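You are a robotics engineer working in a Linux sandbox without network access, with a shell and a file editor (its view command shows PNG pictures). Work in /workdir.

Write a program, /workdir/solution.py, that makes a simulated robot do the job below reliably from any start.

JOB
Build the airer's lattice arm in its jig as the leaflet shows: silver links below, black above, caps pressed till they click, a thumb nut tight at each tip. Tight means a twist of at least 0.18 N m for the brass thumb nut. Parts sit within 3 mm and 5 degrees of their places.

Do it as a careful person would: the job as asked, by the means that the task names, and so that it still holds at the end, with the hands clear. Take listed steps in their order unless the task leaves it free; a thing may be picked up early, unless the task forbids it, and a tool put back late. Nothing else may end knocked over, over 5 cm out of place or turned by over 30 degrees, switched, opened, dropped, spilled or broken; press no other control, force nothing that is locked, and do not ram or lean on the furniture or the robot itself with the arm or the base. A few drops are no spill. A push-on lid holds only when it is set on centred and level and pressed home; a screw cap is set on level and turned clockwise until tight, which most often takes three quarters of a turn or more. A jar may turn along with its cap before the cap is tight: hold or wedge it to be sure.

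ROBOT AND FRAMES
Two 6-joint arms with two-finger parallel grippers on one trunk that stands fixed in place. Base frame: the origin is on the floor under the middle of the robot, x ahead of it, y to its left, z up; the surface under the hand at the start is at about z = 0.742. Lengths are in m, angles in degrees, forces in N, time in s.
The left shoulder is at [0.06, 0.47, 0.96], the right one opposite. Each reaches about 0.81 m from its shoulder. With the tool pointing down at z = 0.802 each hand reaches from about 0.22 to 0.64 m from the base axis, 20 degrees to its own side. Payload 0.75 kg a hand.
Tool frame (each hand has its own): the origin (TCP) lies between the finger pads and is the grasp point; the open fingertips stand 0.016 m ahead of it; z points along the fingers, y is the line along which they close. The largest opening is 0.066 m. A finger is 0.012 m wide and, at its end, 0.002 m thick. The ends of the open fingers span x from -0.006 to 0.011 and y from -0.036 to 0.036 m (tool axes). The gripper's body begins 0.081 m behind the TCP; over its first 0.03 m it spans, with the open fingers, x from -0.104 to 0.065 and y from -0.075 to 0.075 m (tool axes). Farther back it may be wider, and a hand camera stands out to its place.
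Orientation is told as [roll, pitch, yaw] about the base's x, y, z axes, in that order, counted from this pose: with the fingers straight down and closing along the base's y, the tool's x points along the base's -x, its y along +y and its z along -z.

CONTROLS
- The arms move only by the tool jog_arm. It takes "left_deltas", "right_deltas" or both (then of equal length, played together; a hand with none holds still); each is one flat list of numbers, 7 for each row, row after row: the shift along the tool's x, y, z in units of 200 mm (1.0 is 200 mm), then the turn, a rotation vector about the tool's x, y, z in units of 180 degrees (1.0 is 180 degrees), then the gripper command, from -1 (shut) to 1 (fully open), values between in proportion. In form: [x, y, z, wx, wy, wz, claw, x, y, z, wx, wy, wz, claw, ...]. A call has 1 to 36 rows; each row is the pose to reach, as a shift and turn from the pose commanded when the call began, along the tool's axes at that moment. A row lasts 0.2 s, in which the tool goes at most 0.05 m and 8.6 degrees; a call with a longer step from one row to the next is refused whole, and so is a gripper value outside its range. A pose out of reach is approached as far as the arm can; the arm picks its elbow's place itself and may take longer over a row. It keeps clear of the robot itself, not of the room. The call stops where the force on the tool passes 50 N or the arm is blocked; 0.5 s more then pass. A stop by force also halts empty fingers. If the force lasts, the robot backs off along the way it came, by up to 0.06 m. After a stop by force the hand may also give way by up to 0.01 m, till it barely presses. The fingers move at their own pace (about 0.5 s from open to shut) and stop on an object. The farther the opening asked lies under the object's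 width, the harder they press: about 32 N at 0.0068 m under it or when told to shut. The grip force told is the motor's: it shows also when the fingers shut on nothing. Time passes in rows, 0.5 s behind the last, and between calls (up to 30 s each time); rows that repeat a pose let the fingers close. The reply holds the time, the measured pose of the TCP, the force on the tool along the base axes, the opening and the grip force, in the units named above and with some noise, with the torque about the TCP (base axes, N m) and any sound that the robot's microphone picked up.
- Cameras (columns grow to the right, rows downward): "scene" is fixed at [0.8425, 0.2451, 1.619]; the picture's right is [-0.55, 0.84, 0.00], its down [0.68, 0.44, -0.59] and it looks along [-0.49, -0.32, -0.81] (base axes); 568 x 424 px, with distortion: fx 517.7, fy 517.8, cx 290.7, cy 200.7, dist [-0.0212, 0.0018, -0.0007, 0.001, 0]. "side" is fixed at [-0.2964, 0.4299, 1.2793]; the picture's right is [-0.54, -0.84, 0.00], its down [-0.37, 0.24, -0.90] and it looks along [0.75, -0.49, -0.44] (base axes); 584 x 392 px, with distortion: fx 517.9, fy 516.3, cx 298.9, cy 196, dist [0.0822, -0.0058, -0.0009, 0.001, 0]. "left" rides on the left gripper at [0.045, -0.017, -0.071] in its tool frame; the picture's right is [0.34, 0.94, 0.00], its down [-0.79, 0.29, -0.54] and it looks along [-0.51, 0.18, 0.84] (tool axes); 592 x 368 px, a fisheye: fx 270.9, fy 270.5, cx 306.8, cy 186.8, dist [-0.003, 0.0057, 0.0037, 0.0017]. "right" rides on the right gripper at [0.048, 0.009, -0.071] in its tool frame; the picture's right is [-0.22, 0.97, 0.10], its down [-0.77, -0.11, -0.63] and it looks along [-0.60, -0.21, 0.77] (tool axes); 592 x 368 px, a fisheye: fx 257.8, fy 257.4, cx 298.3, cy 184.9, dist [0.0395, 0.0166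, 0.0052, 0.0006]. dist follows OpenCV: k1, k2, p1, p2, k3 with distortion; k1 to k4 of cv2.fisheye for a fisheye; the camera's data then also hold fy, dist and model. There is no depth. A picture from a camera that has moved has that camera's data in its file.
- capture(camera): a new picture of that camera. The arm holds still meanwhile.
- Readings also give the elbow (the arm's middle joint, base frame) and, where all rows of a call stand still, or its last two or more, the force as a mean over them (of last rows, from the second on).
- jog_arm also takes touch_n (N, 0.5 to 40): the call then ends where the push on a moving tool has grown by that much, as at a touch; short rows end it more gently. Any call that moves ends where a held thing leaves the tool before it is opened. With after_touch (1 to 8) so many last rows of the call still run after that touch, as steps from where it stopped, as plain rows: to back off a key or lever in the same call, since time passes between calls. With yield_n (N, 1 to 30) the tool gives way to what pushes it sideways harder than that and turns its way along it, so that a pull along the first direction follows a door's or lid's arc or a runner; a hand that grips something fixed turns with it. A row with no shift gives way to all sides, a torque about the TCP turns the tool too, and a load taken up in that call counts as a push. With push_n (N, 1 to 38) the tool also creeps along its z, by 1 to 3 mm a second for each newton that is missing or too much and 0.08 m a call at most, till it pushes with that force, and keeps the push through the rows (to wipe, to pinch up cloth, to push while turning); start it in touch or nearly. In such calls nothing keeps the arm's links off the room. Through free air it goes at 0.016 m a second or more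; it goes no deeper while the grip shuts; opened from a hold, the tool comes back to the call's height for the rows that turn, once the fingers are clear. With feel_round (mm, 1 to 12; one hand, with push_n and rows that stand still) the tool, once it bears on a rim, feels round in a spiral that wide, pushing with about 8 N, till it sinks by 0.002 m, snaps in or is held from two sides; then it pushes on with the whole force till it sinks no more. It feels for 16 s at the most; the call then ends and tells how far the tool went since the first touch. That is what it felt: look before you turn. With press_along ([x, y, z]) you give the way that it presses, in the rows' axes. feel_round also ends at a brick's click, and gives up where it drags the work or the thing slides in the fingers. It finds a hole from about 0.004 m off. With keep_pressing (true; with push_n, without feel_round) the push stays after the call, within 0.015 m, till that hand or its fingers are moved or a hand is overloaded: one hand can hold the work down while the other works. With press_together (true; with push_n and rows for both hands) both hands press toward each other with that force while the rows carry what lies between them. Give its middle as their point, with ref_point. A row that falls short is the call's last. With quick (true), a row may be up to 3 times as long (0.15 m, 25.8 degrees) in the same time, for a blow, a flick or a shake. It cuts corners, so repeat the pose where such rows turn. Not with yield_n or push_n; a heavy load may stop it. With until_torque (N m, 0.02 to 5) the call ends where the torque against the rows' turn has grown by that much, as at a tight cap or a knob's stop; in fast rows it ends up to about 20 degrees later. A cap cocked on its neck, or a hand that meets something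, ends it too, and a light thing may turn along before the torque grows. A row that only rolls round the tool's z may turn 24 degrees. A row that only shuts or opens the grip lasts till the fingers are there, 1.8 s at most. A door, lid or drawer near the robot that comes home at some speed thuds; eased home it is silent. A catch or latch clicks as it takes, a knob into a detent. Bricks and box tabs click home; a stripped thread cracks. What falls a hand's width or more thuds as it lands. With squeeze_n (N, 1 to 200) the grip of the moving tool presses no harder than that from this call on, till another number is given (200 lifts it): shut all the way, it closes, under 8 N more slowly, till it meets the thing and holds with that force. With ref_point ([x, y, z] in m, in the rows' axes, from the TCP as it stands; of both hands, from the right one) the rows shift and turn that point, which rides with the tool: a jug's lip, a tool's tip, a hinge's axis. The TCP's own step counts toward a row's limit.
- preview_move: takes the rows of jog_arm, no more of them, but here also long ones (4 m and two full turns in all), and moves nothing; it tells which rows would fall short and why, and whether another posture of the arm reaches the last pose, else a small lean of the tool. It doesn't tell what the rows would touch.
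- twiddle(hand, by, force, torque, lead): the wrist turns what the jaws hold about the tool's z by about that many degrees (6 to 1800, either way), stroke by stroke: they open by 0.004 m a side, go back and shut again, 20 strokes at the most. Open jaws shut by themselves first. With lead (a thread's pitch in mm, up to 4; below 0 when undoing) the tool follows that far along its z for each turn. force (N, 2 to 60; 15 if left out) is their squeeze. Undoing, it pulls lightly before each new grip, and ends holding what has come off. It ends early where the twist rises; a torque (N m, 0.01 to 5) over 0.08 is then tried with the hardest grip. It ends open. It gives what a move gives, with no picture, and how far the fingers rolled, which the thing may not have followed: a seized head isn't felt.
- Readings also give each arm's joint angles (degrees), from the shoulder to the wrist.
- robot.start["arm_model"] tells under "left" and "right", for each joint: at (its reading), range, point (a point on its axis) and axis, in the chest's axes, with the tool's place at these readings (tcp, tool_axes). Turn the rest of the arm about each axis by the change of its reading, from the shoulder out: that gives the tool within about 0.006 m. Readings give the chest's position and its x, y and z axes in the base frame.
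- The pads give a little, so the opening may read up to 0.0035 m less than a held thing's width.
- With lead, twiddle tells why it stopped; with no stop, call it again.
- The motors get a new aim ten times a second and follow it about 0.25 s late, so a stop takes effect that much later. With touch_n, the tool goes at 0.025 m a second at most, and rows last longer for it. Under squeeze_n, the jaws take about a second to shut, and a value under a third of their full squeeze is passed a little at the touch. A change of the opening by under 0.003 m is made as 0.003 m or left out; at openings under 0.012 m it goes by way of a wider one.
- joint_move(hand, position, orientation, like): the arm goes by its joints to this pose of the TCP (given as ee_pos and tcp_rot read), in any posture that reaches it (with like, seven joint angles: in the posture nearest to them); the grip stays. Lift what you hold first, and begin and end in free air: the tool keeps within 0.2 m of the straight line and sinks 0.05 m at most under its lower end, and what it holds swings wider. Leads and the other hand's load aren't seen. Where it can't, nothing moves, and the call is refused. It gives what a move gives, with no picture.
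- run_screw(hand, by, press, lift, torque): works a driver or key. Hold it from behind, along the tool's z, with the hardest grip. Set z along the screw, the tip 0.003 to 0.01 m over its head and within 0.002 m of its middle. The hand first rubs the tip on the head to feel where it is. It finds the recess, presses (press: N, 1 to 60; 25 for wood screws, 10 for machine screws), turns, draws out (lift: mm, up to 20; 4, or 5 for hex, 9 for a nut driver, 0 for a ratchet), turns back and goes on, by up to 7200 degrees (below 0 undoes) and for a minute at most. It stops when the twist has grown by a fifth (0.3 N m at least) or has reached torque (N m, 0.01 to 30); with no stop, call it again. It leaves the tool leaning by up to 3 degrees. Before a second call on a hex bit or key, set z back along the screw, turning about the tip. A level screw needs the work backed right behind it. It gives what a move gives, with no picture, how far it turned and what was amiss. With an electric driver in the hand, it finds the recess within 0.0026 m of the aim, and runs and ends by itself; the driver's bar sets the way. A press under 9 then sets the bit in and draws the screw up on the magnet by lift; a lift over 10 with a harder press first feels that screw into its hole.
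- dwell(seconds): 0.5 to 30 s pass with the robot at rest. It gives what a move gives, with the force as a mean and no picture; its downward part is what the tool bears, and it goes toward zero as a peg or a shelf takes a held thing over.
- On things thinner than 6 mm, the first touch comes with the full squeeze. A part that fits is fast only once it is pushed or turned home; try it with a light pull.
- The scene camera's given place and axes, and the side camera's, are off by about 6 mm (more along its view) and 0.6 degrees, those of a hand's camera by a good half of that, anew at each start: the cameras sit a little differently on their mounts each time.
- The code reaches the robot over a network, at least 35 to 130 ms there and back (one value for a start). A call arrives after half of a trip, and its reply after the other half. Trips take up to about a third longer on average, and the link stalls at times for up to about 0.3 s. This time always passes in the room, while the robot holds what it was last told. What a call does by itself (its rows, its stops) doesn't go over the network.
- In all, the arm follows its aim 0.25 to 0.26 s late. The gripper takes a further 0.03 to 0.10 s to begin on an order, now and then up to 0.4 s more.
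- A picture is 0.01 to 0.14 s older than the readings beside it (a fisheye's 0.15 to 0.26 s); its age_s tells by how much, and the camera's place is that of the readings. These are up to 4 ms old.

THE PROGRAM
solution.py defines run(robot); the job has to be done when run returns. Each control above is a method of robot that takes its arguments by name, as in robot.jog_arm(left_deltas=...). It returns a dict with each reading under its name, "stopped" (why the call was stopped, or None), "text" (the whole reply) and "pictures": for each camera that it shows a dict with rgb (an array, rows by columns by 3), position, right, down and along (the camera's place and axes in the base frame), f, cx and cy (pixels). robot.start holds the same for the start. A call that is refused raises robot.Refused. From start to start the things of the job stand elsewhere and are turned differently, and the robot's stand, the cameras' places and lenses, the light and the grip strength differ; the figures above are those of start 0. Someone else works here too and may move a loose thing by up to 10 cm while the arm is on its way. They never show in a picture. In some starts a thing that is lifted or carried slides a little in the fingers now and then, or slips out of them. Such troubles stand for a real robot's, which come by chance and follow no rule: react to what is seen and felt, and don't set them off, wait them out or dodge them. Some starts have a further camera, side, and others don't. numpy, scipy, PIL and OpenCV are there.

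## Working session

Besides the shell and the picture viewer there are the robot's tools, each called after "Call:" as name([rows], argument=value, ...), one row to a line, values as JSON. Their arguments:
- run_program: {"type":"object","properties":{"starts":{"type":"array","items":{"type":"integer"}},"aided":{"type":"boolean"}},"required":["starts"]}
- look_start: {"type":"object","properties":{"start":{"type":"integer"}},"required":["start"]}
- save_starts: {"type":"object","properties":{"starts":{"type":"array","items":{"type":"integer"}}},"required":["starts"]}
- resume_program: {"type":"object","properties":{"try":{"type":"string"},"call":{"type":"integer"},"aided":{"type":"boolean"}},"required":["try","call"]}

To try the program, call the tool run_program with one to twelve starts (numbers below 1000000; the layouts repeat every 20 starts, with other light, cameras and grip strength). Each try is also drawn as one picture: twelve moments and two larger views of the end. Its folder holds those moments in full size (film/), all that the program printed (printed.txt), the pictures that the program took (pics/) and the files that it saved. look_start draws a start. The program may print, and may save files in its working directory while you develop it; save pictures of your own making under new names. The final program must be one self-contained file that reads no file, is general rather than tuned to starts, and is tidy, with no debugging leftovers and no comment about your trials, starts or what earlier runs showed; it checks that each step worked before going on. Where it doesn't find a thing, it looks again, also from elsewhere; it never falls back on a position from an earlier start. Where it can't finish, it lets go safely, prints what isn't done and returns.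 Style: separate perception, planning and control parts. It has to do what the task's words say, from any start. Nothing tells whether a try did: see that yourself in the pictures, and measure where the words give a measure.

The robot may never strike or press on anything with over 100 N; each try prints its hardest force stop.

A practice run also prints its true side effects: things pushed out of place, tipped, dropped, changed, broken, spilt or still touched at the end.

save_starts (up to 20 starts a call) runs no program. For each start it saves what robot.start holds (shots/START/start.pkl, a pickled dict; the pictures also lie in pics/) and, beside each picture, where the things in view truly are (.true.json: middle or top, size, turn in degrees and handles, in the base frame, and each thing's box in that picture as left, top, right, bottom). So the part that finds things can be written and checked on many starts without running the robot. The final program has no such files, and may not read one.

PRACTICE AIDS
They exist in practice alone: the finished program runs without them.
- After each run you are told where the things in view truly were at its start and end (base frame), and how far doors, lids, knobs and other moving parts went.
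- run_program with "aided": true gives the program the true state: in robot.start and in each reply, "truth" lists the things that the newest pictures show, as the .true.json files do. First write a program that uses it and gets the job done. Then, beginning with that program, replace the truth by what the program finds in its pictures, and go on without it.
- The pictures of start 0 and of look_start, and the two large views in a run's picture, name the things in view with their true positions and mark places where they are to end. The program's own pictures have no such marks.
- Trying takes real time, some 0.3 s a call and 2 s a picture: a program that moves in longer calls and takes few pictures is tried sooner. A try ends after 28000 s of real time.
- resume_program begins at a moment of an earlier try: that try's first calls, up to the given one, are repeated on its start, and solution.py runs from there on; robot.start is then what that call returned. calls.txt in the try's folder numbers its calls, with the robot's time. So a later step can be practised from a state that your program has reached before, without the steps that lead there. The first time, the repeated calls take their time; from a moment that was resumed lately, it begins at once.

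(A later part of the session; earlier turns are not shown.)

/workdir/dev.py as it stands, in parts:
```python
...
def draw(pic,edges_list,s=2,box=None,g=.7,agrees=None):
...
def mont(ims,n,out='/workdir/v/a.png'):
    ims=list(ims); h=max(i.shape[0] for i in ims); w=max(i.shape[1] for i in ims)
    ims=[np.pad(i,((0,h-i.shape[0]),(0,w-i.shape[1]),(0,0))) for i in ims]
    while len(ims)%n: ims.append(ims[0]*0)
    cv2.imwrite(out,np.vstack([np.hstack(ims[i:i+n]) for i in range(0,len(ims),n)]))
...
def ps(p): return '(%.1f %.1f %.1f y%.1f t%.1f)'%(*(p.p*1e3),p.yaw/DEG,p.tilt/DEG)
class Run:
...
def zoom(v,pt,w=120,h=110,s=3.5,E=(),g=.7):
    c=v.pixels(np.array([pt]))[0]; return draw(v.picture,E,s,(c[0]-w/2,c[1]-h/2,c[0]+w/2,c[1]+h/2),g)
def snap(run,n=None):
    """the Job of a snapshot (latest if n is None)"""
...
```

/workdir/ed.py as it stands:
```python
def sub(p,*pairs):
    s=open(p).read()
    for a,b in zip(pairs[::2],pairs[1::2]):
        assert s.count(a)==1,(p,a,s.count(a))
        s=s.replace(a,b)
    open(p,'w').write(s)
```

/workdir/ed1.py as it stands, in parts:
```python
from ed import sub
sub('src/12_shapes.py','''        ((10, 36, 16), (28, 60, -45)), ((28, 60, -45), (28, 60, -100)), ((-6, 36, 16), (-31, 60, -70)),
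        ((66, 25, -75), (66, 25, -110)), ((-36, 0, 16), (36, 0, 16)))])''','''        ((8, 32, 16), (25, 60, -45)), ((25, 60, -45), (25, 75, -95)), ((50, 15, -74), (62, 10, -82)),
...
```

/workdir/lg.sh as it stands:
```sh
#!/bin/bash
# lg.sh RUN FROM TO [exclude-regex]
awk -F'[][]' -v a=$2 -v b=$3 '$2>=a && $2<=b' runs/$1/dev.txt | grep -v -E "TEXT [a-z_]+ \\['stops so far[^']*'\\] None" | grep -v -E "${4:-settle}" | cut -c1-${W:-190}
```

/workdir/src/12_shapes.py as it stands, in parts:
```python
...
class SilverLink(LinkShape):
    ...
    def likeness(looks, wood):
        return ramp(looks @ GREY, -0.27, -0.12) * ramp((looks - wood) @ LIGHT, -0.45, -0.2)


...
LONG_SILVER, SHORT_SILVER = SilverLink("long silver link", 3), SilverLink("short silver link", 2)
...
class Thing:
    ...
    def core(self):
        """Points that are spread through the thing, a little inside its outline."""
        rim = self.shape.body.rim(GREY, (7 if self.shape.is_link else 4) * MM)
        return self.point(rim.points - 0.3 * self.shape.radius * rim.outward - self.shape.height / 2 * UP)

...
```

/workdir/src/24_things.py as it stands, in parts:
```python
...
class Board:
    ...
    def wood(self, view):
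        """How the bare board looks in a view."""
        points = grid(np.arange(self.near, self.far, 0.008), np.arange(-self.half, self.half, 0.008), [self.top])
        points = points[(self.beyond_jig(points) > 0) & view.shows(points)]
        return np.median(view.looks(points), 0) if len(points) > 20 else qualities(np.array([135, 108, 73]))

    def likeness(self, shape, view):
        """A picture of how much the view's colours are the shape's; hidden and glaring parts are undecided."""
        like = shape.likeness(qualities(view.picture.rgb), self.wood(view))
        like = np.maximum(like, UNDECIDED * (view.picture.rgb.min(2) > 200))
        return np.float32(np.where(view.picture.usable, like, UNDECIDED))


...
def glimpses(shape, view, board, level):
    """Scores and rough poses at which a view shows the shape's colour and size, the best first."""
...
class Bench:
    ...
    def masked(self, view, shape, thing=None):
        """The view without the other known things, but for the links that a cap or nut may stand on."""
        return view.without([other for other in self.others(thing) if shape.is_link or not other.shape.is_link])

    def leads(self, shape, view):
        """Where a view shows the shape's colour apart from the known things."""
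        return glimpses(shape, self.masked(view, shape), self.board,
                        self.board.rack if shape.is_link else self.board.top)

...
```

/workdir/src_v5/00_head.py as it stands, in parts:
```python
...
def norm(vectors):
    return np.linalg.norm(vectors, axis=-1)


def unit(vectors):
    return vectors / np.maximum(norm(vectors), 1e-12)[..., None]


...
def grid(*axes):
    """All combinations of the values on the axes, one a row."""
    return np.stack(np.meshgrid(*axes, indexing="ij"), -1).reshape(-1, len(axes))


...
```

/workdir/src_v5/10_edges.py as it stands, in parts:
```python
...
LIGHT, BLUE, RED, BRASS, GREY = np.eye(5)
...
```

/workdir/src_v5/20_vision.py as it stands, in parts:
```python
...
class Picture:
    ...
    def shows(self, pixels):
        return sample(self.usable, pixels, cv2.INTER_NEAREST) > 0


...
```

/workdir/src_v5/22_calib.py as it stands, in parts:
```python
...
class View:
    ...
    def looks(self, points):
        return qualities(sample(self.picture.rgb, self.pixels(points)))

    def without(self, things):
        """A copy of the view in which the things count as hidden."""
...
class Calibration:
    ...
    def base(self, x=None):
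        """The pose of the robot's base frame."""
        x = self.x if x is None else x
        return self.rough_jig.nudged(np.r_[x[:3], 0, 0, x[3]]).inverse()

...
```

View /workdir/v/a.png

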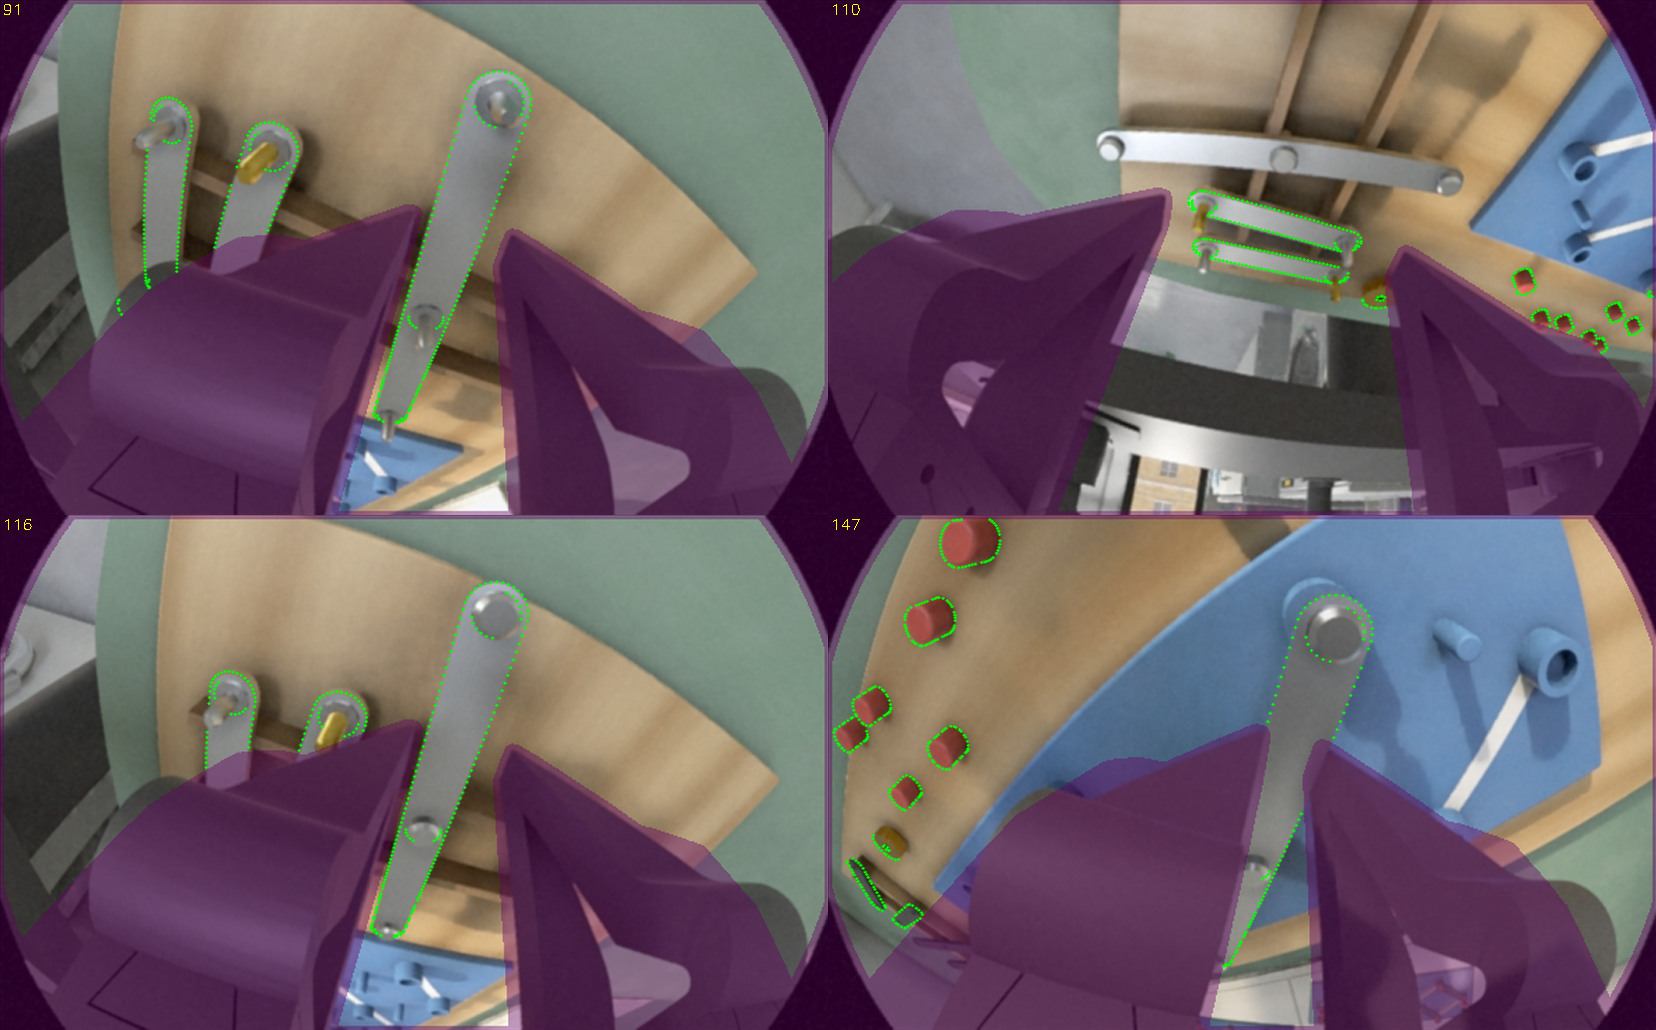

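```bash
cd /workdir; ./lg.sh 030_start2 140 420 'settle|sink|wind|press|NUT|lead|look|track' | cut -c1-200; echo; ./lg.sh 030_start3 160 260 'settle|sink|wind|press|NUT|lead|look|track' | cut -c1-200; echo;  ./lg.sh 030_start7 160 340 'settle|sink|wind|press|NUT|lead|look|track' | cut -c1-200
```

```text
[143] SEATED (336, 0.92, array([ 0.37, -0.71,  0.  ]), array([-0.13,  0.29, -0.19])) (336, 0.92, array([ 0.37, -0.7 ,  0.01]), array([ 0.01,  0.02, -0.21]))
[143] SNAP 2
[143] === PLAN short silver link left 7.5 lean 5 [ 5.29  0.   13.01] False (-68.6 288.6 8.1 y86.0 t0.0) (-92.9 16.0 -1.1 y90.0 t0.0)
[146] confirm short silver link 108 0.94 [ 0.08 -0.11  0.07] [ 0.08 -0.06 -0.  ] [0.   0.   0.06] 0.46
[150] confirm short silver link 108 0.92 [-0.08  0.02 -0.02] [ 0.01 -0.04 -0.01] [0.   0.   0.04] 0.25
[150] !!! TROUBLE the short silver link does not lie as it was seen
[156] follow short silver link (-68.0 290.0 7.1 y87.0 t0.0) 0.48
[161] identify short silver link [(203, 0.94, '(-68.6 288.2 8.2 y86.0 t0.1)'), (203, 0.94, '(-68.6 288.2 8.2 y86.0 t0.1)'), (204, 0.94, '(-68.6 288.3 8.2 y86.1 t0.0)')]
[161]   colour 0.74 (-68.6 288.3 8.2 y86.1 t0.0)
[161] === PLAN short silver link left 7.6 lean 5 [ 5.11  0.   13.01] False (-115.6 306.5 8.0 y-86.8 t0.0) (-92.9 28.0 -1.1 y-90.0 t0.0)
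[163] confirm short silver link 109 0.93 [-0.2  -0.53 -0.27] [-0.03 -0.13 -0.  ] [-0. -0. -0.] 0.55
[163] !!! TROUBLE the short silver link does not lie as it was seen
[169] === PLAN short silver link left 8.6 lean 10 [-1.11  0.   13.29] False (-115.8 305.8 7.8 y93.1 t0.0) (-92.9 4.0 -1.1 y-90.0 t0.0)
[171] confirm short silver link 101 0.88 [ 0.09  0.26 -0.05] [0.06 0.39 0.  ] [-0.    0.   -0.02] 0.84
[175] confirm short silver link 103 0.88 [-0.14 -0.24  0.16] [-0.3   0.19 -0.  ] [-0.   -0.    0.08] 0.64
[179] shut 15.1 16.6 [-0.03 -0.26  0.47]
[194] left 0.0 entry 4.0
[202] identify short silver link [(200, 0.9, '(-91.9 3.2 -0.2 y90.3 t0.9)'), (202, 0.91, '(-91.9 3.3 -0.2 y90.3 t0.9)'), (198, 0.89, '(-91.8 3.2 -0.3 y90.3 t0.0)')]
[202]   colour 0.63 (-91.8 3.2 -0.3 y-89.7 t0.0)
[202] === PLAN short silver link right 0.9 lean 5 [ 0.09  0.   13.01] True (-91.8 3.2 -0.3 y-89.7 t0.0) (-25.1 -149.4 14.2 y-50.0 t0.0)
[205] confirm short silver link 4 0.04 [-0.09 20.35  0.09] [0.45 0.   0.  ] [ 0.    0.   -0.16] 0.0
[205] !!! TROUBLE the short silver link does not lie as it was seen
[212] follow short silver link (-110.0 100.0 7.1 y93.0 t0.0) 0.26
[247] follow short silver link (-108.0 112.0 7.1 y90.0 t0.0) 0.33
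[249] === PLAN short silver link left 8.6 lean 5 [ 5.11  0.   13.01] False (-68.6 288.3 8.2 y86.1 t0.0) (-92.9 28.0 -1.1 y-90.0 t0.0)
[251] confirm short silver link 107 0.91 [0.01 0.01 0.01] [ 1.12 -0.01 -0.  ] [-0.    0.    0.08] 0.82
[254] confirm short silver link 115 0.9 [-0.13 -0.07  0.16] [-0.02  0.05 -0.01] [-0.01  0.   -0.03] 0.54
[257] shut 15.1 16.6 [ 0.09 -0.01  0.42]
[274] left 0.2 entry 4.0
[282] identify short silver link [(191, 0.88, '(-92.6 28.1 -0.3 y90.1 t1.2)'), (191, 0.88, '(-92.6 28.1 -0.3 y90.1 t1.2)'), (192, 0.88, '(-92.6 28.1 -0.4 y90.1 t0.0)')]
[282]   colour 0.67 (-92.6 28.1 -0.4 y-89.9 t0.0)
[287] follow short silver link (-204.0 352.0 7.1 y69.0 t0.0) 0.26
[299] follow short silver link (-106.0 106.0 7.1 y90.0 t0.0) 0.32
[318] === PLAN short silver link right 1.2 lean 10 [ 1.11  0.   13.29] True (-92.6 28.1 -0.4 y-89.9 t0.0) (-25.1 -149.4 14.2 y-50.0 t0.0)
[320] confirm short silver link 107 0.94 [-0.04 -0.09 -0.03] [ 0.06  0.08 -0.  ] [ 0.    0.   -0.07] 0.79
[323] confirm short silver link 98 0.84 [-0.03 -0.14  0.51] [ 0.13 -0.06 -0.  ] [-0.    0.   -0.05] 0.64
[326] shut 15.1 16.6 [ 0.14 -0.54  0.09]
[346] left 2.4 entry 4.6
[361] left 1.9 entry 4.6
[368] SEATED (198, 0.89, array([ 0.53,  0.75, -0.06]), array([ 0.05,  0.14, -0.01])) (199, 0.89, array([ 0.54,  0.72, -0.02]), array([ 0.  ,  0.  , -0.04]))
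[368] SNAP 3
[370] follow short silver link (-116.0 92.0 7.1 y87.0 t0.0) 0.42
[373] follow short silver link (-210.0 54.0 7.1 y90.0 t0.0) 0.26
[391] follow short silver link (-202.0 356.0 7.1 y69.0 t0.0) 0.29
[395] follow short silver link (-118.0 104.0 7.1 y90.0 t0.0) 0.4
[403] follow short silver link (-112.0 118.0 7.1 y87.0 t0.0) 0.29
[407] !!! TROUBLE no short silver link was found within reach
[419] follow short silver link (-112.0 110.0 7.1 y90.0 t0.0) 0.3

[163] shut 14.0 15.4 [ 0.35  0.48 -0.15]
[166] INJECTED DROP at row 13 of 35
[168] !!! TROUBLE the short silver link slipped out of the fingers
[174] follow short silver link (138.0 -2.0 7.6 y90.0 t0.0) 0.42
[178] identify short silver link [(107, 0.55, '(155.5 5.9 -17.2 y89.9 t21.1)'), (111, 0.56, '(156.4 11.0 -20.9 y88.4 t32.9)'), (34, 0.18, '(156.3 10.5 -12.6 y88.3 t0.0)')]
[178]   colour 0.74 (156.4 11.0 -20.9 y-91.6 t32.9)
[178] === PLAN short silver link left 8.6 lean 10 [-5.77  0.   13.29] False (-56.5 308.0 6.6 y-100.1 t0.0) (-128.6 -20.0 -1.1 y-75.0 t0.0)
[181] confirm short silver link 104 0.91 [0.13 0.06 0.15] [0.04 0.01 0.  ] [-0. -0.  0.] 0.75
[184] confirm short silver link 109 0.9 [0.06 0.14 0.3 ] [0.09 0.07 0.  ] [-0.   -0.   -0.01] 0.72
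[192] shut 14.0 15.4 [-0.24 -0.75 -0.15]
[206] left 8.6 entry 4.0
[214] identify short silver link [(161, 0.76, '(-131.9 -22.4 6.6 y104.8 t10.9)'), (161, 0.77, '(-131.9 -22.4 6.6 y104.8 t10.9)'), (47, 0.23, '(-131.8 -22.4 6.3 y105.6 t0.0)')]
[214]   colour 0.7 (-131.9 -22.4 6.6 y-75.2 t10.9)
[214] === PLAN short silver link right 0.5 lean 0 [-1.09  0.   12.6 ] True (-131.9 -22.4 6.6 y-75.2 t10.9) (-23.2 -138.5 13.2 y-50.0 t0.0)
[217] confirm short silver link 96 0.85 [-0.02 -0.23 -0.1 ] [-0.09 -0.25 -0.01] [-0.    0.    0.09] 0.88
[221] confirm short silver link 103 0.87 [ 0.2   0.02 -0.02] [ 0.09 -0.15 -0.01] [-0.    0.   -0.01] 0.42
[224] shut 14.0 15.4 [-0.18  0.05 -0.41]
[239] left 1.8 entry 4.2
[246] SEATED (178, 0.82, array([ 0.36,  0.76, -0.19]), array([0.07, 0.2 , 0.05])) (177, 0.82, array([ 0.36,  0.72, -0.09]), array([0.  , 0.  , 0.01]))
[246] SNAP 3
[246] !!! TROUBLE no short silver link was found within reach
[252] !!! TROUBLE no short silver link was found within reach
[258] !!! TROUBLE no short silver link was found within reach

[161] INJECTED DROP at row 16 of 29
[163] !!! TROUBLE the short silver link slipped out of the fingers
[170] follow short silver link (138.0 -198.0 7.1 y90.0 t0.0) 0.34
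[172] follow short silver link (128.0 -266.0 7.1 y84.0 t0.0) 0.28
[176] identify short silver link [(64, 0.3, '(145.0 -288.6 8.4 y90.1 t8.7)'), (64, 0.3, '(145.0 -288.6 8.4 y90.1 t8.7)'), (35, 0.16, '(145.8 -290.2 8.0 y88.9 t0.0)')]
[176]   colour 0.82 (145.0 -288.6 8.4 y-89.9 t8.7)
[179] follow short silver link (-208.0 320.0 7.1 y81.0 t0.0) 0.31
[184] follow short silver link (138.0 -274.0 7.1 y90.0 t0.0) 0.38
[193] follow short silver link (-194.0 192.0 7.1 y90.0 t0.0) 0.27
[198] follow short silver link (138.0 -286.0 7.1 y90.0 t0.0) 0.37
[215] === PLAN short silver link left 6.4 lean 35 [-6.24  0.   12.85] True (-119.2 294.9 7.0 y90.3 t0.0) (-25.3 -150.5 14.4 y-50.0 t0.0)
[217] confirm short silver link 83 0.9 [-0.73 -0.03 -0.03] [-0.19  1.15  0.01] [0.   0.   0.44] 0.73
[217] !!! TROUBLE the short silver link does not lie as it was seen
[236] follow short silver link (-196.0 192.0 7.1 y90.0 t0.0) 0.26
[242] follow short silver link (-210.0 316.0 7.1 y81.0 t0.0) 0.32
[249] follow short silver link (138.0 -274.0 7.1 y90.0 t0.0) 0.38
[255] follow short silver link (138.0 -286.0 7.1 y90.0 t0.0) 0.36
[257] === PLAN short silver link left 6.7 lean 30 [-5.28  0.   13.18] True (-120.1 296.0 7.0 y-90.0 t0.0) (-25.3 -150.5 14.4 y-50.0 t0.0)
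[260] confirm short silver link 86 0.87 [ 0.35 -0.86  0.39] [0.14 1.33 0.01] [-0.   -0.    0.32] 0.72
[264] confirm short silver link 86 0.84 [ 0.15 -1.03 -0.01] [ 0.12  1.6  -0.01] [0.01 0.   0.21] 0.79
[270] shut 15.4 16.8 [-0.18 -0.31 -0.04]
[289] left 0.6 entry 4.6
[297] SEATED (180, 0.93, array([ 0.58, -0.72, -0.17]), array([ 0.28, -0.71,  0.12])) (181, 0.93, array([ 0.58, -0.79, -0.02]), array([ 0.  , -0.  ,  0.19]))
[297] SNAP 3
[301] follow short silver link (138.0 -274.0 7.1 y90.0 t0.0) 0.38
[306] follow short silver link (-210.0 316.0 7.1 y81.0 t0.0) 0.32
[315] follow short silver link (138.0 -288.0 7.1 y90.0 t0.0) 0.36
[320] follow short silver link (-196.0 194.0 7.1 y90.0 t0.0) 0.26
[336] !!! TROUBLE no short silver link was found within reach
```

```bash
cd /workdir && cat > t62.py <<'E'
from dev import *
# views beside their likeness maps:  t62.py RUN shape calls...
run=sys.argv[1]; R=Run(run); J=snap(run); B=J.bench; shape=globals()[sys.argv[2]]; ims=[]
for i in map(int,sys.argv[3:]):
    i=min(R.K,key=lambda k:abs(k-i)); v=R[i]; im=draw(v.picture,[],1); cv2.putText(im,str(i),(2,14),0,.5,(0,255,255))
    ims+=[im,cv2.resize(cv2.cvtColor(np.uint8(255*B.board.likeness(shape,v)),cv2.COLOR_GRAY2BGR),None,fx=.5,fy=1)]
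mont([np.hstack(ims[k:k+2]) for k in range(0,len(ims),2)],2)
E
python t62.py 030_start2 SHORT_SILVER 150 163 212 214 370 372
```

```text
(no output)
```

View /workdir/v/a.png

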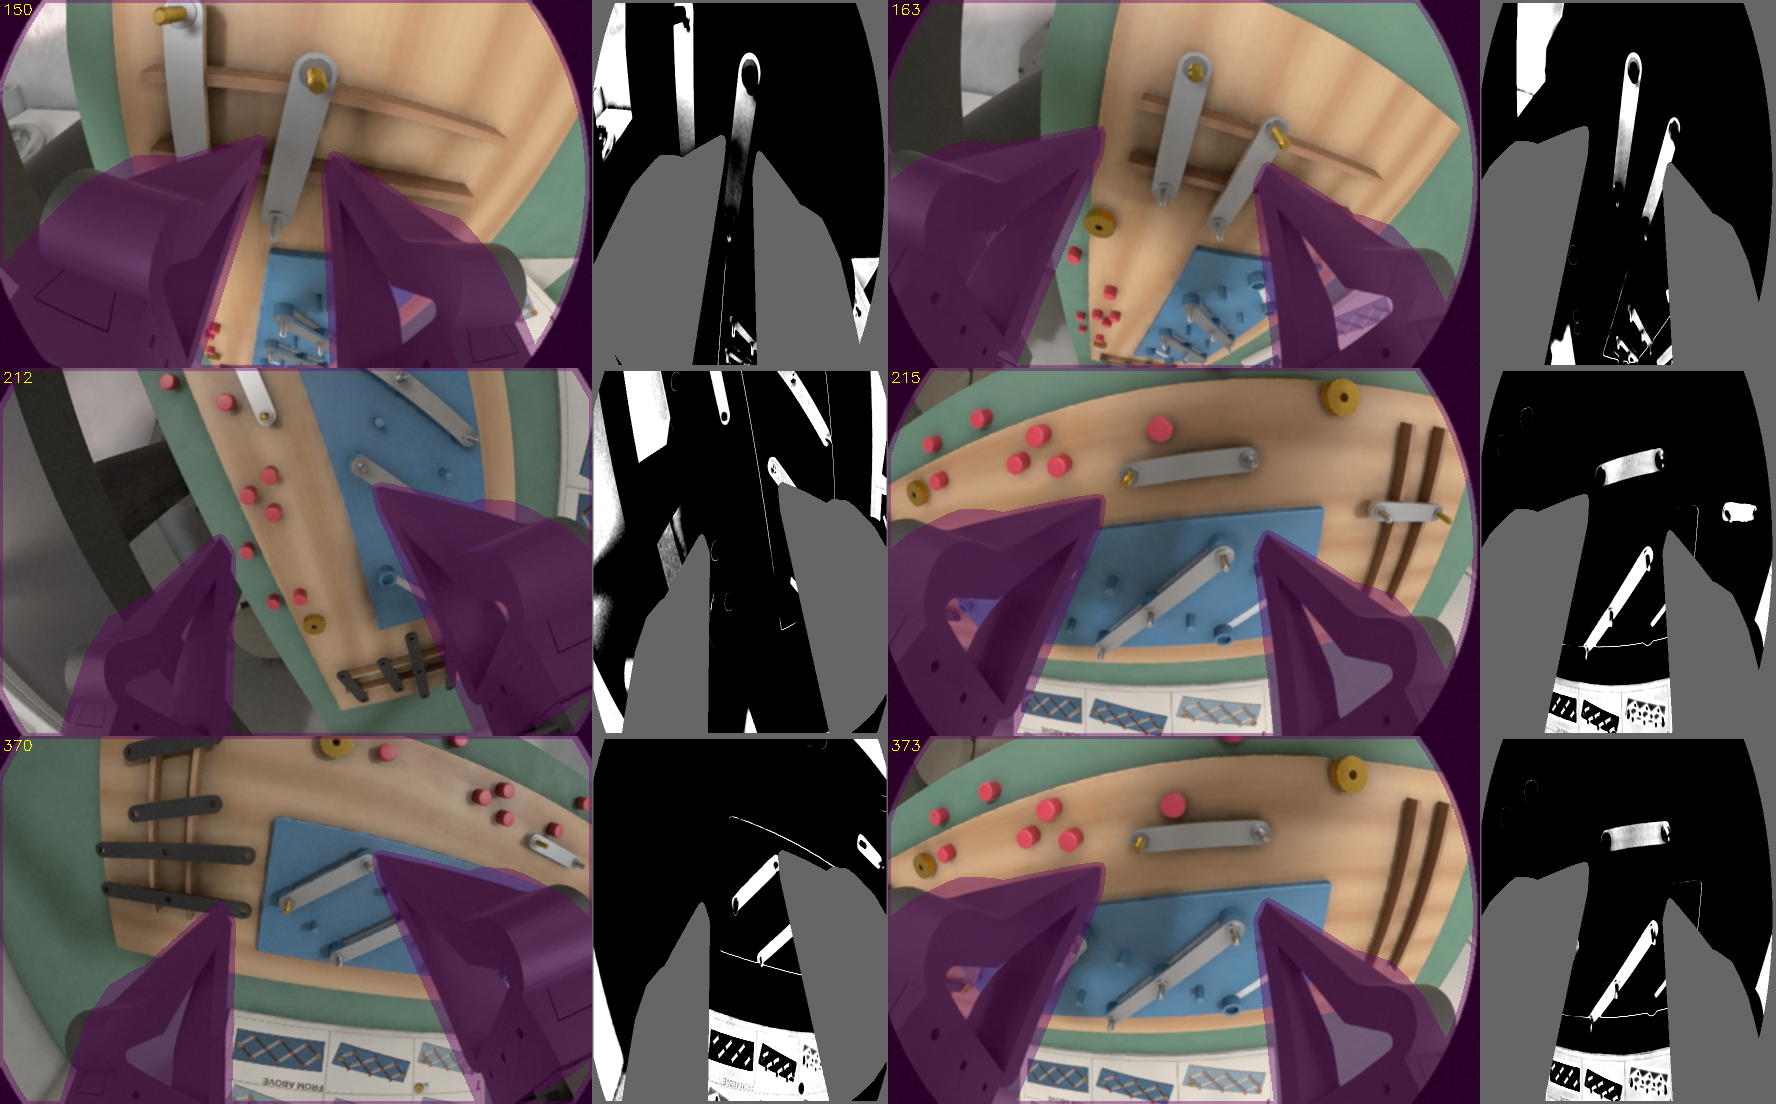

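```bash
cd /workdir && cat > t63.py <<'E'
from dev import *
R=Run('030_start2'); J=snap('030_start2',368); B=J.bench
for i in (370,373,215):
    v=R[i]; print(i,v.camera.p*1e3,[(round(s,2),ps(l.pose)) for s,l in itertools.islice(B.leads(SHORT_SILVER,v),8)], [ps(t.pose) for t in B.things if t.shape is SHORT_SILVER])
    print('   unmasked',[(round(s,2),ps(l.pose)) for s,l in itertools.islice(glimpses(SHORT_SILVER,v,B.board,B.board.rack),8)])
    print('   low',[(round(s,2),ps(l.pose)) for s,l in itertools.islice(glimpses(SHORT_SILVER,B.masked(v,SHORT_SILVER),B.board,-.001),8)])
E
python t63.py
cat > t64.py <<'E'
from dev import *
from multiprocessing import Pool
def one(run):
    R=Run(run); B=snap(run).bench; S={'s':[],'b':[]}
    for i in sorted(R.K)[12:75]:
        v=R[i]; w=B.board.wood(v)
        for t in v.things:
            if t.shape.is_link and unit(v.camera.p-t.middle)[2]>.55:
                c=t.core(); m=v.without([o for o in v.things if o is not t and o.shape.is_link]); c=c[m.shows(c)]
                if len(c)>10: l=v.looks(c); S['s' if 'silver' in t.shape.name else 'b'].append(np.c_[(l-w)@LIGHT,l@GREY,l@BLUE,l@RED])
    return run,{k:np.percentile(np.concatenate(x),[5,20,50,80,95],axis=0).T for k,x in S.items()},w
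for run,o,w in Pool(4).map(one,sorted(os.path.basename(r) for r in glob.glob('/workdir/runs/023_*')+glob.glob('/workdir/runs/030_*'))):
    print(run[4:].ljust(8),'silver L',o['s'][0],'grey',o['s'][1][:3],'| black L',o['b'][0],'grey',o['b'][1][:3],'wood grey',round(w[4],2))
E
python t64.py
```

```text
370 [-107.8  -181.56  240.9 ] [(0.42, '(-116.0 92.0 7.1 y87.0 t0.0)'), (0.26, '(-210.0 54.0 7.1 y90.0 t0.0)')] ['(-24.5 -148.7 14.2 y-50.0 t0.0)']
   unmasked [(0.5, '(-24.0 -146.0 7.1 y129.0 t0.0)'), (0.48, '(34.0 -90.0 7.1 y129.0 t0.0)'), (0.43, '(-116.0 92.0 7.1 y87.0 t0.0)'), (0.26, '(-210.0 54.0 7.1 y90.0 t0.0)')]
   low [(0.44, '(-116.0 102.0 -1.0 y87.0 t0.0)'), (0.27, '(-212.0 62.0 -1.0 y90.0 t0.0)')]
373 [-158.74   97.68  167.26] [] ['(-24.5 -148.7 14.2 y-50.0 t0.0)']
   unmasked [(0.51, '(-20.0 92.0 7.1 y129.0 t0.0)'), (0.49, '(30.0 32.0 7.1 y129.0 t0.0)')]
   low []
215 [-152.02  104.16  166.86] [(0.46, '(-68.0 290.0 7.1 y87.0 t0.0)')] ['(-24.5 -148.7 14.2 y-50.0 t0.0)']
   unmasked [(0.5, '(-20.0 92.0 7.1 y129.0 t0.0)'), (0.48, '(32.0 30.0 7.1 y129.0 t0.0)'), (0.46, '(-68.0 290.0 7.1 y87.0 t0.0)')]
   low [(0.48, '(-64.0 298.0 -1.0 y87.0 t0.0)')]multiprocessing.pool.RemoteTraceback: 
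"""
Traceback (most recent call last):
  File "/workdir/t64.py", line 11, in one
    return run,{k:np.percentile(np.concatenate(x),[5,20,50,80,95],axis=0).T for k,x in S.items()},w
                                ~~~~~~~~~~~~~~^^^
ValueError: need at least one array to concatenate
"""

The above exception was the direct cause of the following exception:

Traceback (most recent call last):
  File "/workdir/t64.py", line 12, in <module>
    for run,o,w in Pool(4).map(one,sorted(os.path.basename(r) for r in glob.glob('/workdir/runs/023_*')+glob.glob('/workdir/runs/030_*'))):
                   ~~~~~~~~~~~^^^^^^^^^^^^^^^^^^^^^^^^^^^^^^^^^^^^^^^^^^^^^^^^^^^^^^^^^^^^^^^^^^^^^^^^^^^^^^^^^^^^^^^^^^^^^^^^^^^^^^^^^^^^
ValueError: need at least one array to concatenate
```

```bash
cd /workdir && sed -i 's/np.concatenate(x),\[5/np.concatenate(x or [np.zeros((1,4))]),[5/' t64.py && python t64.py
```

```text
start11  silver L [-0.56 -0.25 -0.05  0.23  0.54] grey [-0.22 -0.08 -0.05] | black L [-1.32 -1.04 -0.71 -0.37 -0.19] grey [-0.15 -0.06 -0.04] wood grey -0.6
start12  silver L [-0.52 -0.24 -0.04  0.21  0.53] grey [-0.23 -0.07 -0.03] | black L [-1.22 -0.97 -0.7  -0.42 -0.05] grey [-0.11 -0.07 -0.04] wood grey -0.75
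start13  silver L [-0.51 -0.22 -0.01  0.22  0.58] grey [-0.22 -0.06 -0.03] | black L [-1.39 -1.13 -0.75 -0.51 -0.06] grey [-0.23 -0.08 -0.04] wood grey -0.76
start14  silver L [-0.48 -0.2   0.03  0.3   0.67] grey [-0.24 -0.1  -0.05] | black L [-1.36 -1.09 -0.67 -0.3  -0.09] grey [-0.16 -0.08 -0.05] wood grey -0.59
start15  silver L [-0.57 -0.26 -0.04  0.27  0.73] grey [-0.23 -0.09 -0.05] | black L [-1.32 -1.07 -0.85 -0.46 -0.21] grey [-0.19 -0.09 -0.04] wood grey -0.75
start17  silver L [-0.54 -0.24 -0.04  0.19  0.4 ] grey [-0.2  -0.08 -0.04] | black L [-1.33 -1.11 -0.82 -0.4  -0.13] grey [-0.11 -0.06 -0.03] wood grey -0.61
start18  silver L [-0.47 -0.17  0.03  0.25  0.57] grey [-0.2  -0.12 -0.09] | black L [-1.36 -1.07 -0.69 -0.37 -0.09] grey [-0.16 -0.1  -0.05] wood grey -0.68
start19  silver L [-0.47 -0.14  0.07  0.34  0.74] grey [-0.18 -0.06 -0.03] | black L [-1.3  -0.98 -0.72 -0.47 -0.16] grey [-0.2  -0.1  -0.05] wood grey -0.58
start40  silver L [-0.45 -0.14  0.02  0.24  0.46] grey [-0.2  -0.07 -0.05] | black L [-1.26 -0.99 -0.74 -0.5  -0.26] grey [-0.13 -0.07 -0.03] wood grey -0.71
start41  silver L [-0.43 -0.2  -0.05  0.17  0.39] grey [-0.21 -0.07 -0.03] | black L [-1.37 -1.09 -0.75 -0.37  0.05] grey [-0.16 -0.08 -0.04] wood grey -0.61
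start42  silver L [-0.51 -0.25 -0.06  0.16  0.4 ] grey [-0.24 -0.08 -0.04] | black L [-1.32 -1.12 -0.79 -0.47 -0.22] grey [-0.18 -0.07 -0.03] wood grey -0.7
start43  silver L [-0.5  -0.2   0.    0.22  0.66] grey [-0.27 -0.11 -0.07] | black L [-1.39 -1.06 -0.77 -0.45 -0.11] grey [-0.17 -0.1  -0.05] wood grey -0.64
start1   silver L [-0.59 -0.24 -0.05  0.14  0.38] grey [-0.5  -0.14 -0.06] | black L [0. 0. 0. 0. 0.] grey [0. 0. 0.] wood grey -0.56
start2   silver L [-0.52 -0.3  -0.07  0.19  0.46] grey [-0.27 -0.11 -0.07] | black L [-1.41 -1.2  -1.06 -0.95 -0.73] grey [-0.29 -0.21 -0.13] wood grey -0.6
start3   silver L [-0.38 -0.14  0.09  0.3   0.43] grey [-0.23 -0.13 -0.08] | black L [-1.31 -1.13 -1.   -0.89 -0.82] grey [-0.37 -0.21 -0.13] wood grey -0.63
start4   silver L [-0.47 -0.22 -0.03  0.22  0.53] grey [-0.21 -0.08 -0.05] | black L [-1.41 -1.08 -0.68 -0.34 -0.03] grey [-0.19 -0.07 -0.03] wood grey -0.7
start5   silver L [-0.52 -0.26 -0.01  0.26  0.73] grey [-0.22 -0.06 -0.04] | black L [-1.43 -1.19 -0.73 -0.36 -0.09] grey [-0.2  -0.09 -0.04] wood grey -0.58
start6   silver L [-0.47 -0.16  0.02  0.27  0.47] grey [-0.15 -0.09 -0.07] | black L [-1.37 -1.1  -0.78 -0.53 -0.22] grey [-0.22 -0.11 -0.05] wood grey -0.69
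start7   silver L [-0.32 -0.13  0.06  0.28  0.47] grey [-0.18 -0.07 -0.04] | black L [-1.2  -1.   -0.86 -0.72 -0.6 ] grey [-0.22 -0.14 -0.08] wood grey -0.73
start8   silver L [-0.49 -0.28 -0.09  0.2   0.59] grey [-0.21 -0.07 -0.03] | black L [-1.52 -1.17 -0.82 -0.48 -0.07] grey [-0.23 -0.12 -0.05] wood grey -0.47
```

```bash
cd /workdir && python - <<'E'
from ed import sub
sub('src/12_shapes.py','LIGHT, -0.45, -0.2)','LIGHT, -0.65, -0.4)')
E
cat > t65.py <<'E'
from dev import *
ims=[]
for run,p,lo in (('030_start3',[0.33, -0.049, 0.756],168),('030_start7',[0.441, 0.093, 0.762],163)):
    R=Run(run); J=snap(run); q=J.rig.calibration.base()(p); print(q*1e3)
    ids=sorted((i for i in R.K if i>lo and i<340),key=lambda i:norm(R.K[i]['cam'][0]-q))
    ids=[i for i in ids if R[i].shows(q+grid([-.015,0,.015],[-.015,0,.015],[0])).mean()>.8]
    print(ids)
    for i in (ids[0],ids[2],min(ids)):
        v=R[i]; im=zoom(v,q,260,200,2.2); cv2.putText(im,run+' '+str(i),(2,14),0,.5,(0,255,255)); ims.append(im)
mont(ims,3)
E
python t65.py
```

```text
[-126.61  -39.28   -1.17]
[226, 221, 217, 212, 214, 244, 174, 258, 184, 181]
[-35.51  26.67   8.53]
[179, 242, 306, 193, 320, 236, 328, 203, 234, 170, 240, 264, 260, 247, 311, 190]
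```

View /workdir/v/a.png

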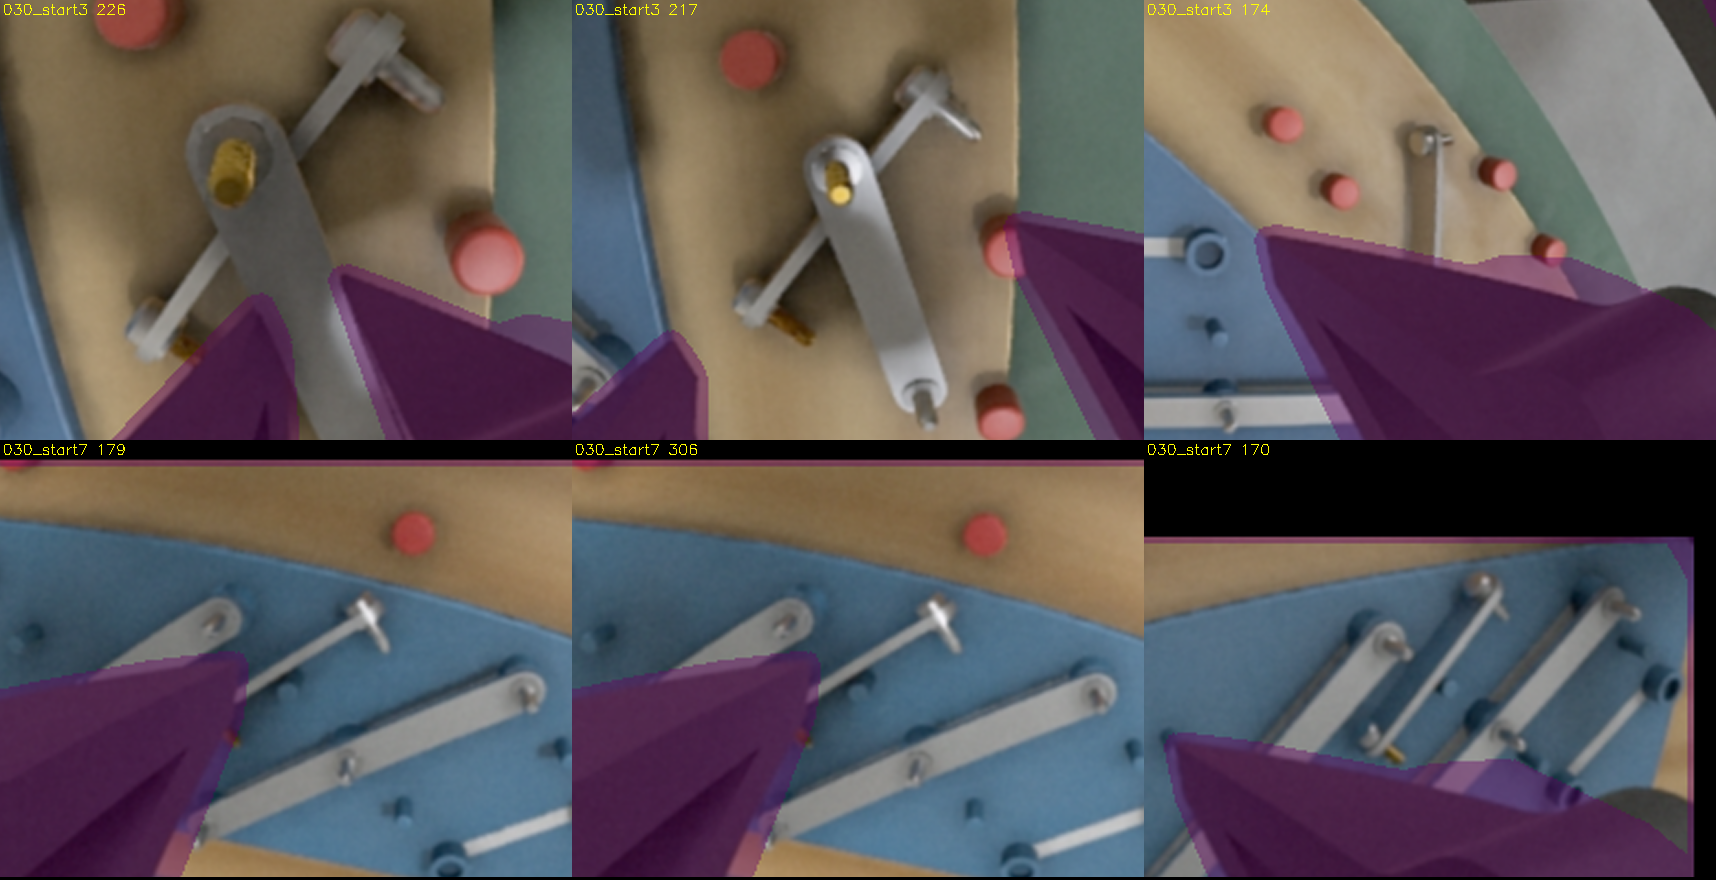

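```bash
cd /workdir && grep -h 'identify .*link' runs/02[03]_*/dev.txt runs/030_*/dev.txt | sed -E 's/.*identify ([a-z ]+) \[\([0-9]+, [0-9.]+, [^)]*\)..., *\(?//' | head -0; for r in runs/02[03]_* runs/030_*; do grep -h 'identify .*link' $r/dev.txt | python -c "
import sys,re
for l in sys.stdin:
    m=re.match(r'\[(\d+)\] identify ([a-z ]+) (\[.*)',l); x=eval(m[3]); print('$r'[5:],m[1],m[2],x[1],x[2][:2])" | head -8; done; grep -n stripes src/*.py
```

```text
020_start10 412 long black link (327, 0.9, '(-21.3 -307.0 7.7 y95.9 t0.6)') (325, 0.9)
020_start10 487 short black link (198, 0.9, '(-133.7 -19.3 -5.4 y74.8 t1.4)') (197, 0.9)
020_start11 114 long silver link (305, 0.84, '(-25.1 211.8 8.4 y100.4 t19.9)') (203, 0.57)
020_start11 198 short silver link (136, 0.63, '(-135.5 132.4 0.3 y90.2 t0.1)') (133, 0.62)
020_start11 267 short silver link (130, 0.6, '(-135.3 134.5 0.3 y90.2 t0.2)') (132, 0.62)
020_start11 353 short silver link (172, 0.82, '(-135.9 127.4 0.4 y90.0 t0.3)') (177, 0.84)
020_start12 169 short silver link (178, 0.85, '(-145.5 -19.9 0.1 y90.2 t0.1)') (180, 0.86)
020_start12 371 short black link (217, 0.97, '(-146.3 -19.2 -7.0 y89.9 t0.5)') (219, 0.97)
020_start13 162 short silver link (180, 0.83, '(-108.7 64.2 0.4 y59.7 t0.9)') (183, 0.84)
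020_start13 399 short black link (193, 0.92, '(-111.0 66.6 -5.2 y59.8 t2.4)') (201, 0.89)
020_start14 332 short black link (192, 0.94, '(-142.2 -20.4 -5.5 y90.2 t1.5)') (189, 0.94)
020_start15 167 short silver link (195, 0.86, '(-137.8 29.0 -0.4 y90.1 t0.6)') (192, 0.86)
020_start15 399 short black link (206, 0.92, '(-136.5 27.7 -6.2 y90.1 t0.6)') (207, 0.93)
020_start16 361 short black link (213, 0.92, '(-110.5 -103.5 -5.9 y75.0 t0.6)') (214, 0.94)
020_start35 173 short silver link (183, 0.87, '(-136.8 27.2 0.3 y90.1 t1.9)') (184, 0.86)
020_start35 387 short black link (226, 1.0, '(-135.7 41.5 -6.4 y90.4 t0.9)') (222, 1.0)
020_start6 146 short silver link (197, 0.88, '(-101.6 16.7 -0.3 y75.0 t0.3)') (193, 0.86)
020_start7 360 short black link (222, 0.97, '(-146.9 -78.5 -7.5 y89.7 t0.9)') (221, 0.97)
020_start8 174 short silver link (186, 0.84, '(-144.2 28.1 0.3 y75.3 t1.1)') (186, 0.85)
020_start8 374 short black link (200, 0.89, '(-145.3 27.9 -4.7 y74.9 t2.6)') (203, 0.9)
020_start9 153 short silver link (194, 0.91, '(-86.0 51.9 -0.7 y90.0 t0.9)') (193, 0.9)
023_start11 169 short silver link (179, 0.83, '(-134.7 124.3 0.2 y90.2 t0.3)') (176, 0.83)
023_start12 161 short silver link (170, 0.79, '(-146.7 -19.5 0.6 y89.6 t3.4)') (156, 0.74)
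023_start12 315 long black link (326, 0.89, '(-28.3 -311.9 6.4 y94.9 t0.5)') (322, 0.88)
023_start12 388 short black link (210, 0.93, '(-148.0 -21.4 -7.0 y90.0 t3.3)') (206, 0.93)
023_start13 152 short silver link (183, 0.84, '(-109.0 65.1 0.3 y60.0 t0.9)') (185, 0.86)
023_start13 362 short black link (200, 0.96, '(-110.3 65.1 -5.5 y60.5 t2.6)') (202, 0.91)
023_start14 107 long silver link (317, 0.88, '(-23.1 315.3 8.3 y89.5 t1.9)') (313, 0.87)
023_start14 263 short silver link (202, 0.94, '(-118.1 313.0 8.3 y90.5 t0.6)') (199, 0.93)
023_start14 295 short silver link (193, 0.87, '(-142.2 -18.3 -0.9 y90.0 t0.4)') (191, 0.86)
023_start14 483 short black link (206, 0.96, '(-141.4 -19.8 -5.5 y89.7 t1.6)') (202, 0.94)
023_start15 158 short silver link (192, 0.85, '(-136.8 27.6 -0.1 y90.2 t0.9)') (196, 0.88)
023_start15 400 short black link (218, 0.97, '(-137.1 27.7 -6.2 y90.0 t2.6)') (216, 0.97)
023_start17 36 short black link (206, 0.89, '(-121.5 -308.8 6.0 y93.1 t0.4)') (207, 0.89)
023_start17 371 short black link (206, 0.94, '(-108.5 -42.5 -6.4 y74.9 t0.7)') (205, 0.93)
023_start18 37 short silver link (212, 0.95, '(-118.4 296.6 6.9 y64.9 t0.3)') (210, 0.94)
023_start18 167 short silver link (169, 0.84, '(-89.6 64.1 -0.3 y105.1 t0.5)') (165, 0.84)
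023_start19 37 short black link (184, 0.8, '(-116.7 -317.1 7.2 y75.3 t1.9)') (183, 0.81)
023_start19 169 short silver link (169, 0.76, '(-92.4 63.5 1.0 y89.6 t0.5)') (171, 0.77)
023_start40 144 short silver link (177, 0.83, '(-138.1 39.6 -0.1 y104.9 t0.4)') (177, 0.83)
023_start41 36 short black link (187, 0.83, '(-119.7 -298.6 7.3 y114.8 t2.1)') (191, 0.83)
023_start41 177 short silver link (174, 0.82, '(-95.0 41.7 1.1 y75.0 t0.5)') (177, 0.83)
023_start41 410 short black link (177, 0.87, '(-94.7 42.3 -4.7 y75.0 t3.8)') (183, 0.85)
023_start42 212 short silver link (191, 0.87, '(-92.7 27.9 -0.4 y90.0 t0.2)') (190, 0.86)
023_start42 423 short black link (206, 0.92, '(-92.6 14.9 -6.3 y89.8 t2.6)') (205, 0.92)
023_start43 151 short silver link (200, 0.94, '(-136.9 4.1 0.0 y89.9 t1.0)') (197, 0.92)
030_start1 110 long silver link (305, 0.91, '(-48.3 315.0 9.6 y99.0 t0.4)') (303, 0.91)
030_start1 252 long silver link (291, 0.88, '(-49.5 314.8 9.6 y100.0 t0.3)') (291, 0.88)
030_start1 404 long silver link (287, 0.87, '(-50.8 315.6 9.7 y100.4 t0.3)') (285, 0.87)
030_start1 566 long silver link (282, 0.86, '(-52.3 315.5 9.6 y100.5 t0.3)') (284, 0.87)
030_start1 696 long silver link (291, 0.87, '(-53.6 315.5 9.7 y100.6 t0.3)') (290, 0.87)
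030_start1 842 long silver link (290, 0.88, '(-52.5 314.5 9.7 y101.4 t0.3)') (285, 0.87)
030_start1 984 long silver link (302, 0.88, '(-54.9 316.5 9.6 y101.2 t0.2)') (303, 0.89)
030_start1 1140 long silver link (287, 0.87, '(-58.1 313.3 9.4 y101.2 t10.0)') (166, 0.5)
030_start2 37 short silver link (193, 0.88, '(-68.6 288.6 8.1 y86.0 t0.0)') (190, 0.87)
030_start2 71 long silver link (299, 0.88, '(29.5 3.3 11.5 y111.7 t4.4)') (222, 0.65)
030_start2 161 short silver link (203, 0.94, '(-68.6 288.2 8.2 y86.0 t0.1)') (204, 0.94)
030_start2 202 short silver link (202, 0.91, '(-91.9 3.3 -0.2 y90.3 t0.9)') (198, 0.89)
030_start2 282 short silver link (191, 0.88, '(-92.6 28.1 -0.3 y90.1 t1.2)') (192, 0.88)
030_start3 152 short silver link (165, 0.82, '(-129.1 -19.7 0.3 y104.8 t1.4)') (162, 0.81)
030_start3 178 short silver link (111, 0.56, '(156.4 11.0 -20.9 y88.4 t32.9)') (34, 0.18)
030_start3 214 short silver link (161, 0.77, '(-131.9 -22.4 6.6 y104.8 t10.9)') (47, 0.23)
030_start4 158 short silver link (176, 0.85, '(-128.6 76.7 0.7 y60.5 t0.9)') (177, 0.85)
030_start5 159 short silver link (201, 0.89, '(-152.2 -32.1 -0.7 y90.2 t0.5)') (200, 0.88)
030_start5 227 short silver link (198, 0.88, '(-18.9 214.5 -0.4 y3.6 t1.3)') (200, 0.9)
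030_start5 420 short black link (216, 0.97, '(-152.4 -31.5 -7.3 y89.7 t0.4)') (217, 0.97)
030_start6 142 short silver link (184, 0.82, '(-102.4 15.6 -0.2 y74.9 t0.2)') (185, 0.84)
030_start7 36 short black link (210, 0.91, '(-115.8 -298.7 6.1 y111.8 t2.4)') (204, 0.88)
030_start7 64 long silver link (349, 0.95, '(-16.3 212.8 12.2 y100.8 t6.5)') (184, 0.5)
030_start7 176 short silver link (64, 0.3, '(145.0 -288.6 8.4 y90.1 t8.7)') (35, 0.16)
030_start8 59 long silver link (315, 0.88, '(16.8 215.0 7.6 y105.7 t0.7)') (318, 0.89)
030_start8 203 short silver link (178, 0.81, '(-144.3 27.3 0.4 y75.2 t1.5)') (182, 0.83)
030_start8 273 short silver link (208, 0.92, '(-94.4 264.8 6.5 y95.4 t10.1)') (110, 0.49)
030_start8 392 long black link (322, 0.94, '(-27.1 -313.1 6.4 y86.2 t0.2)') (324, 0.94)
030_start8 467 short black link (202, 0.9, '(-145.5 29.0 -4.7 y75.3 t2.4)') (206, 0.91)
030_start8 501 short black link (194, 0.91, '(-90.0 80.6 -4.9 y70.0 t2.1)') (194, 0.93)
030_start8 544 short black link (202, 0.9, '(-144.9 28.5 -4.7 y75.2 t2.7)') (203, 0.9)
src/12_shapes.py:95:        self.stripes = [Prism(a, b, 4.11 * MM, 0, self.stripe_top) for a, b in spans(SILVER_SEATS)]
src/22_calib.py:259:        """Notes the colour cast, which shows on the jig's white stripes."""
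```

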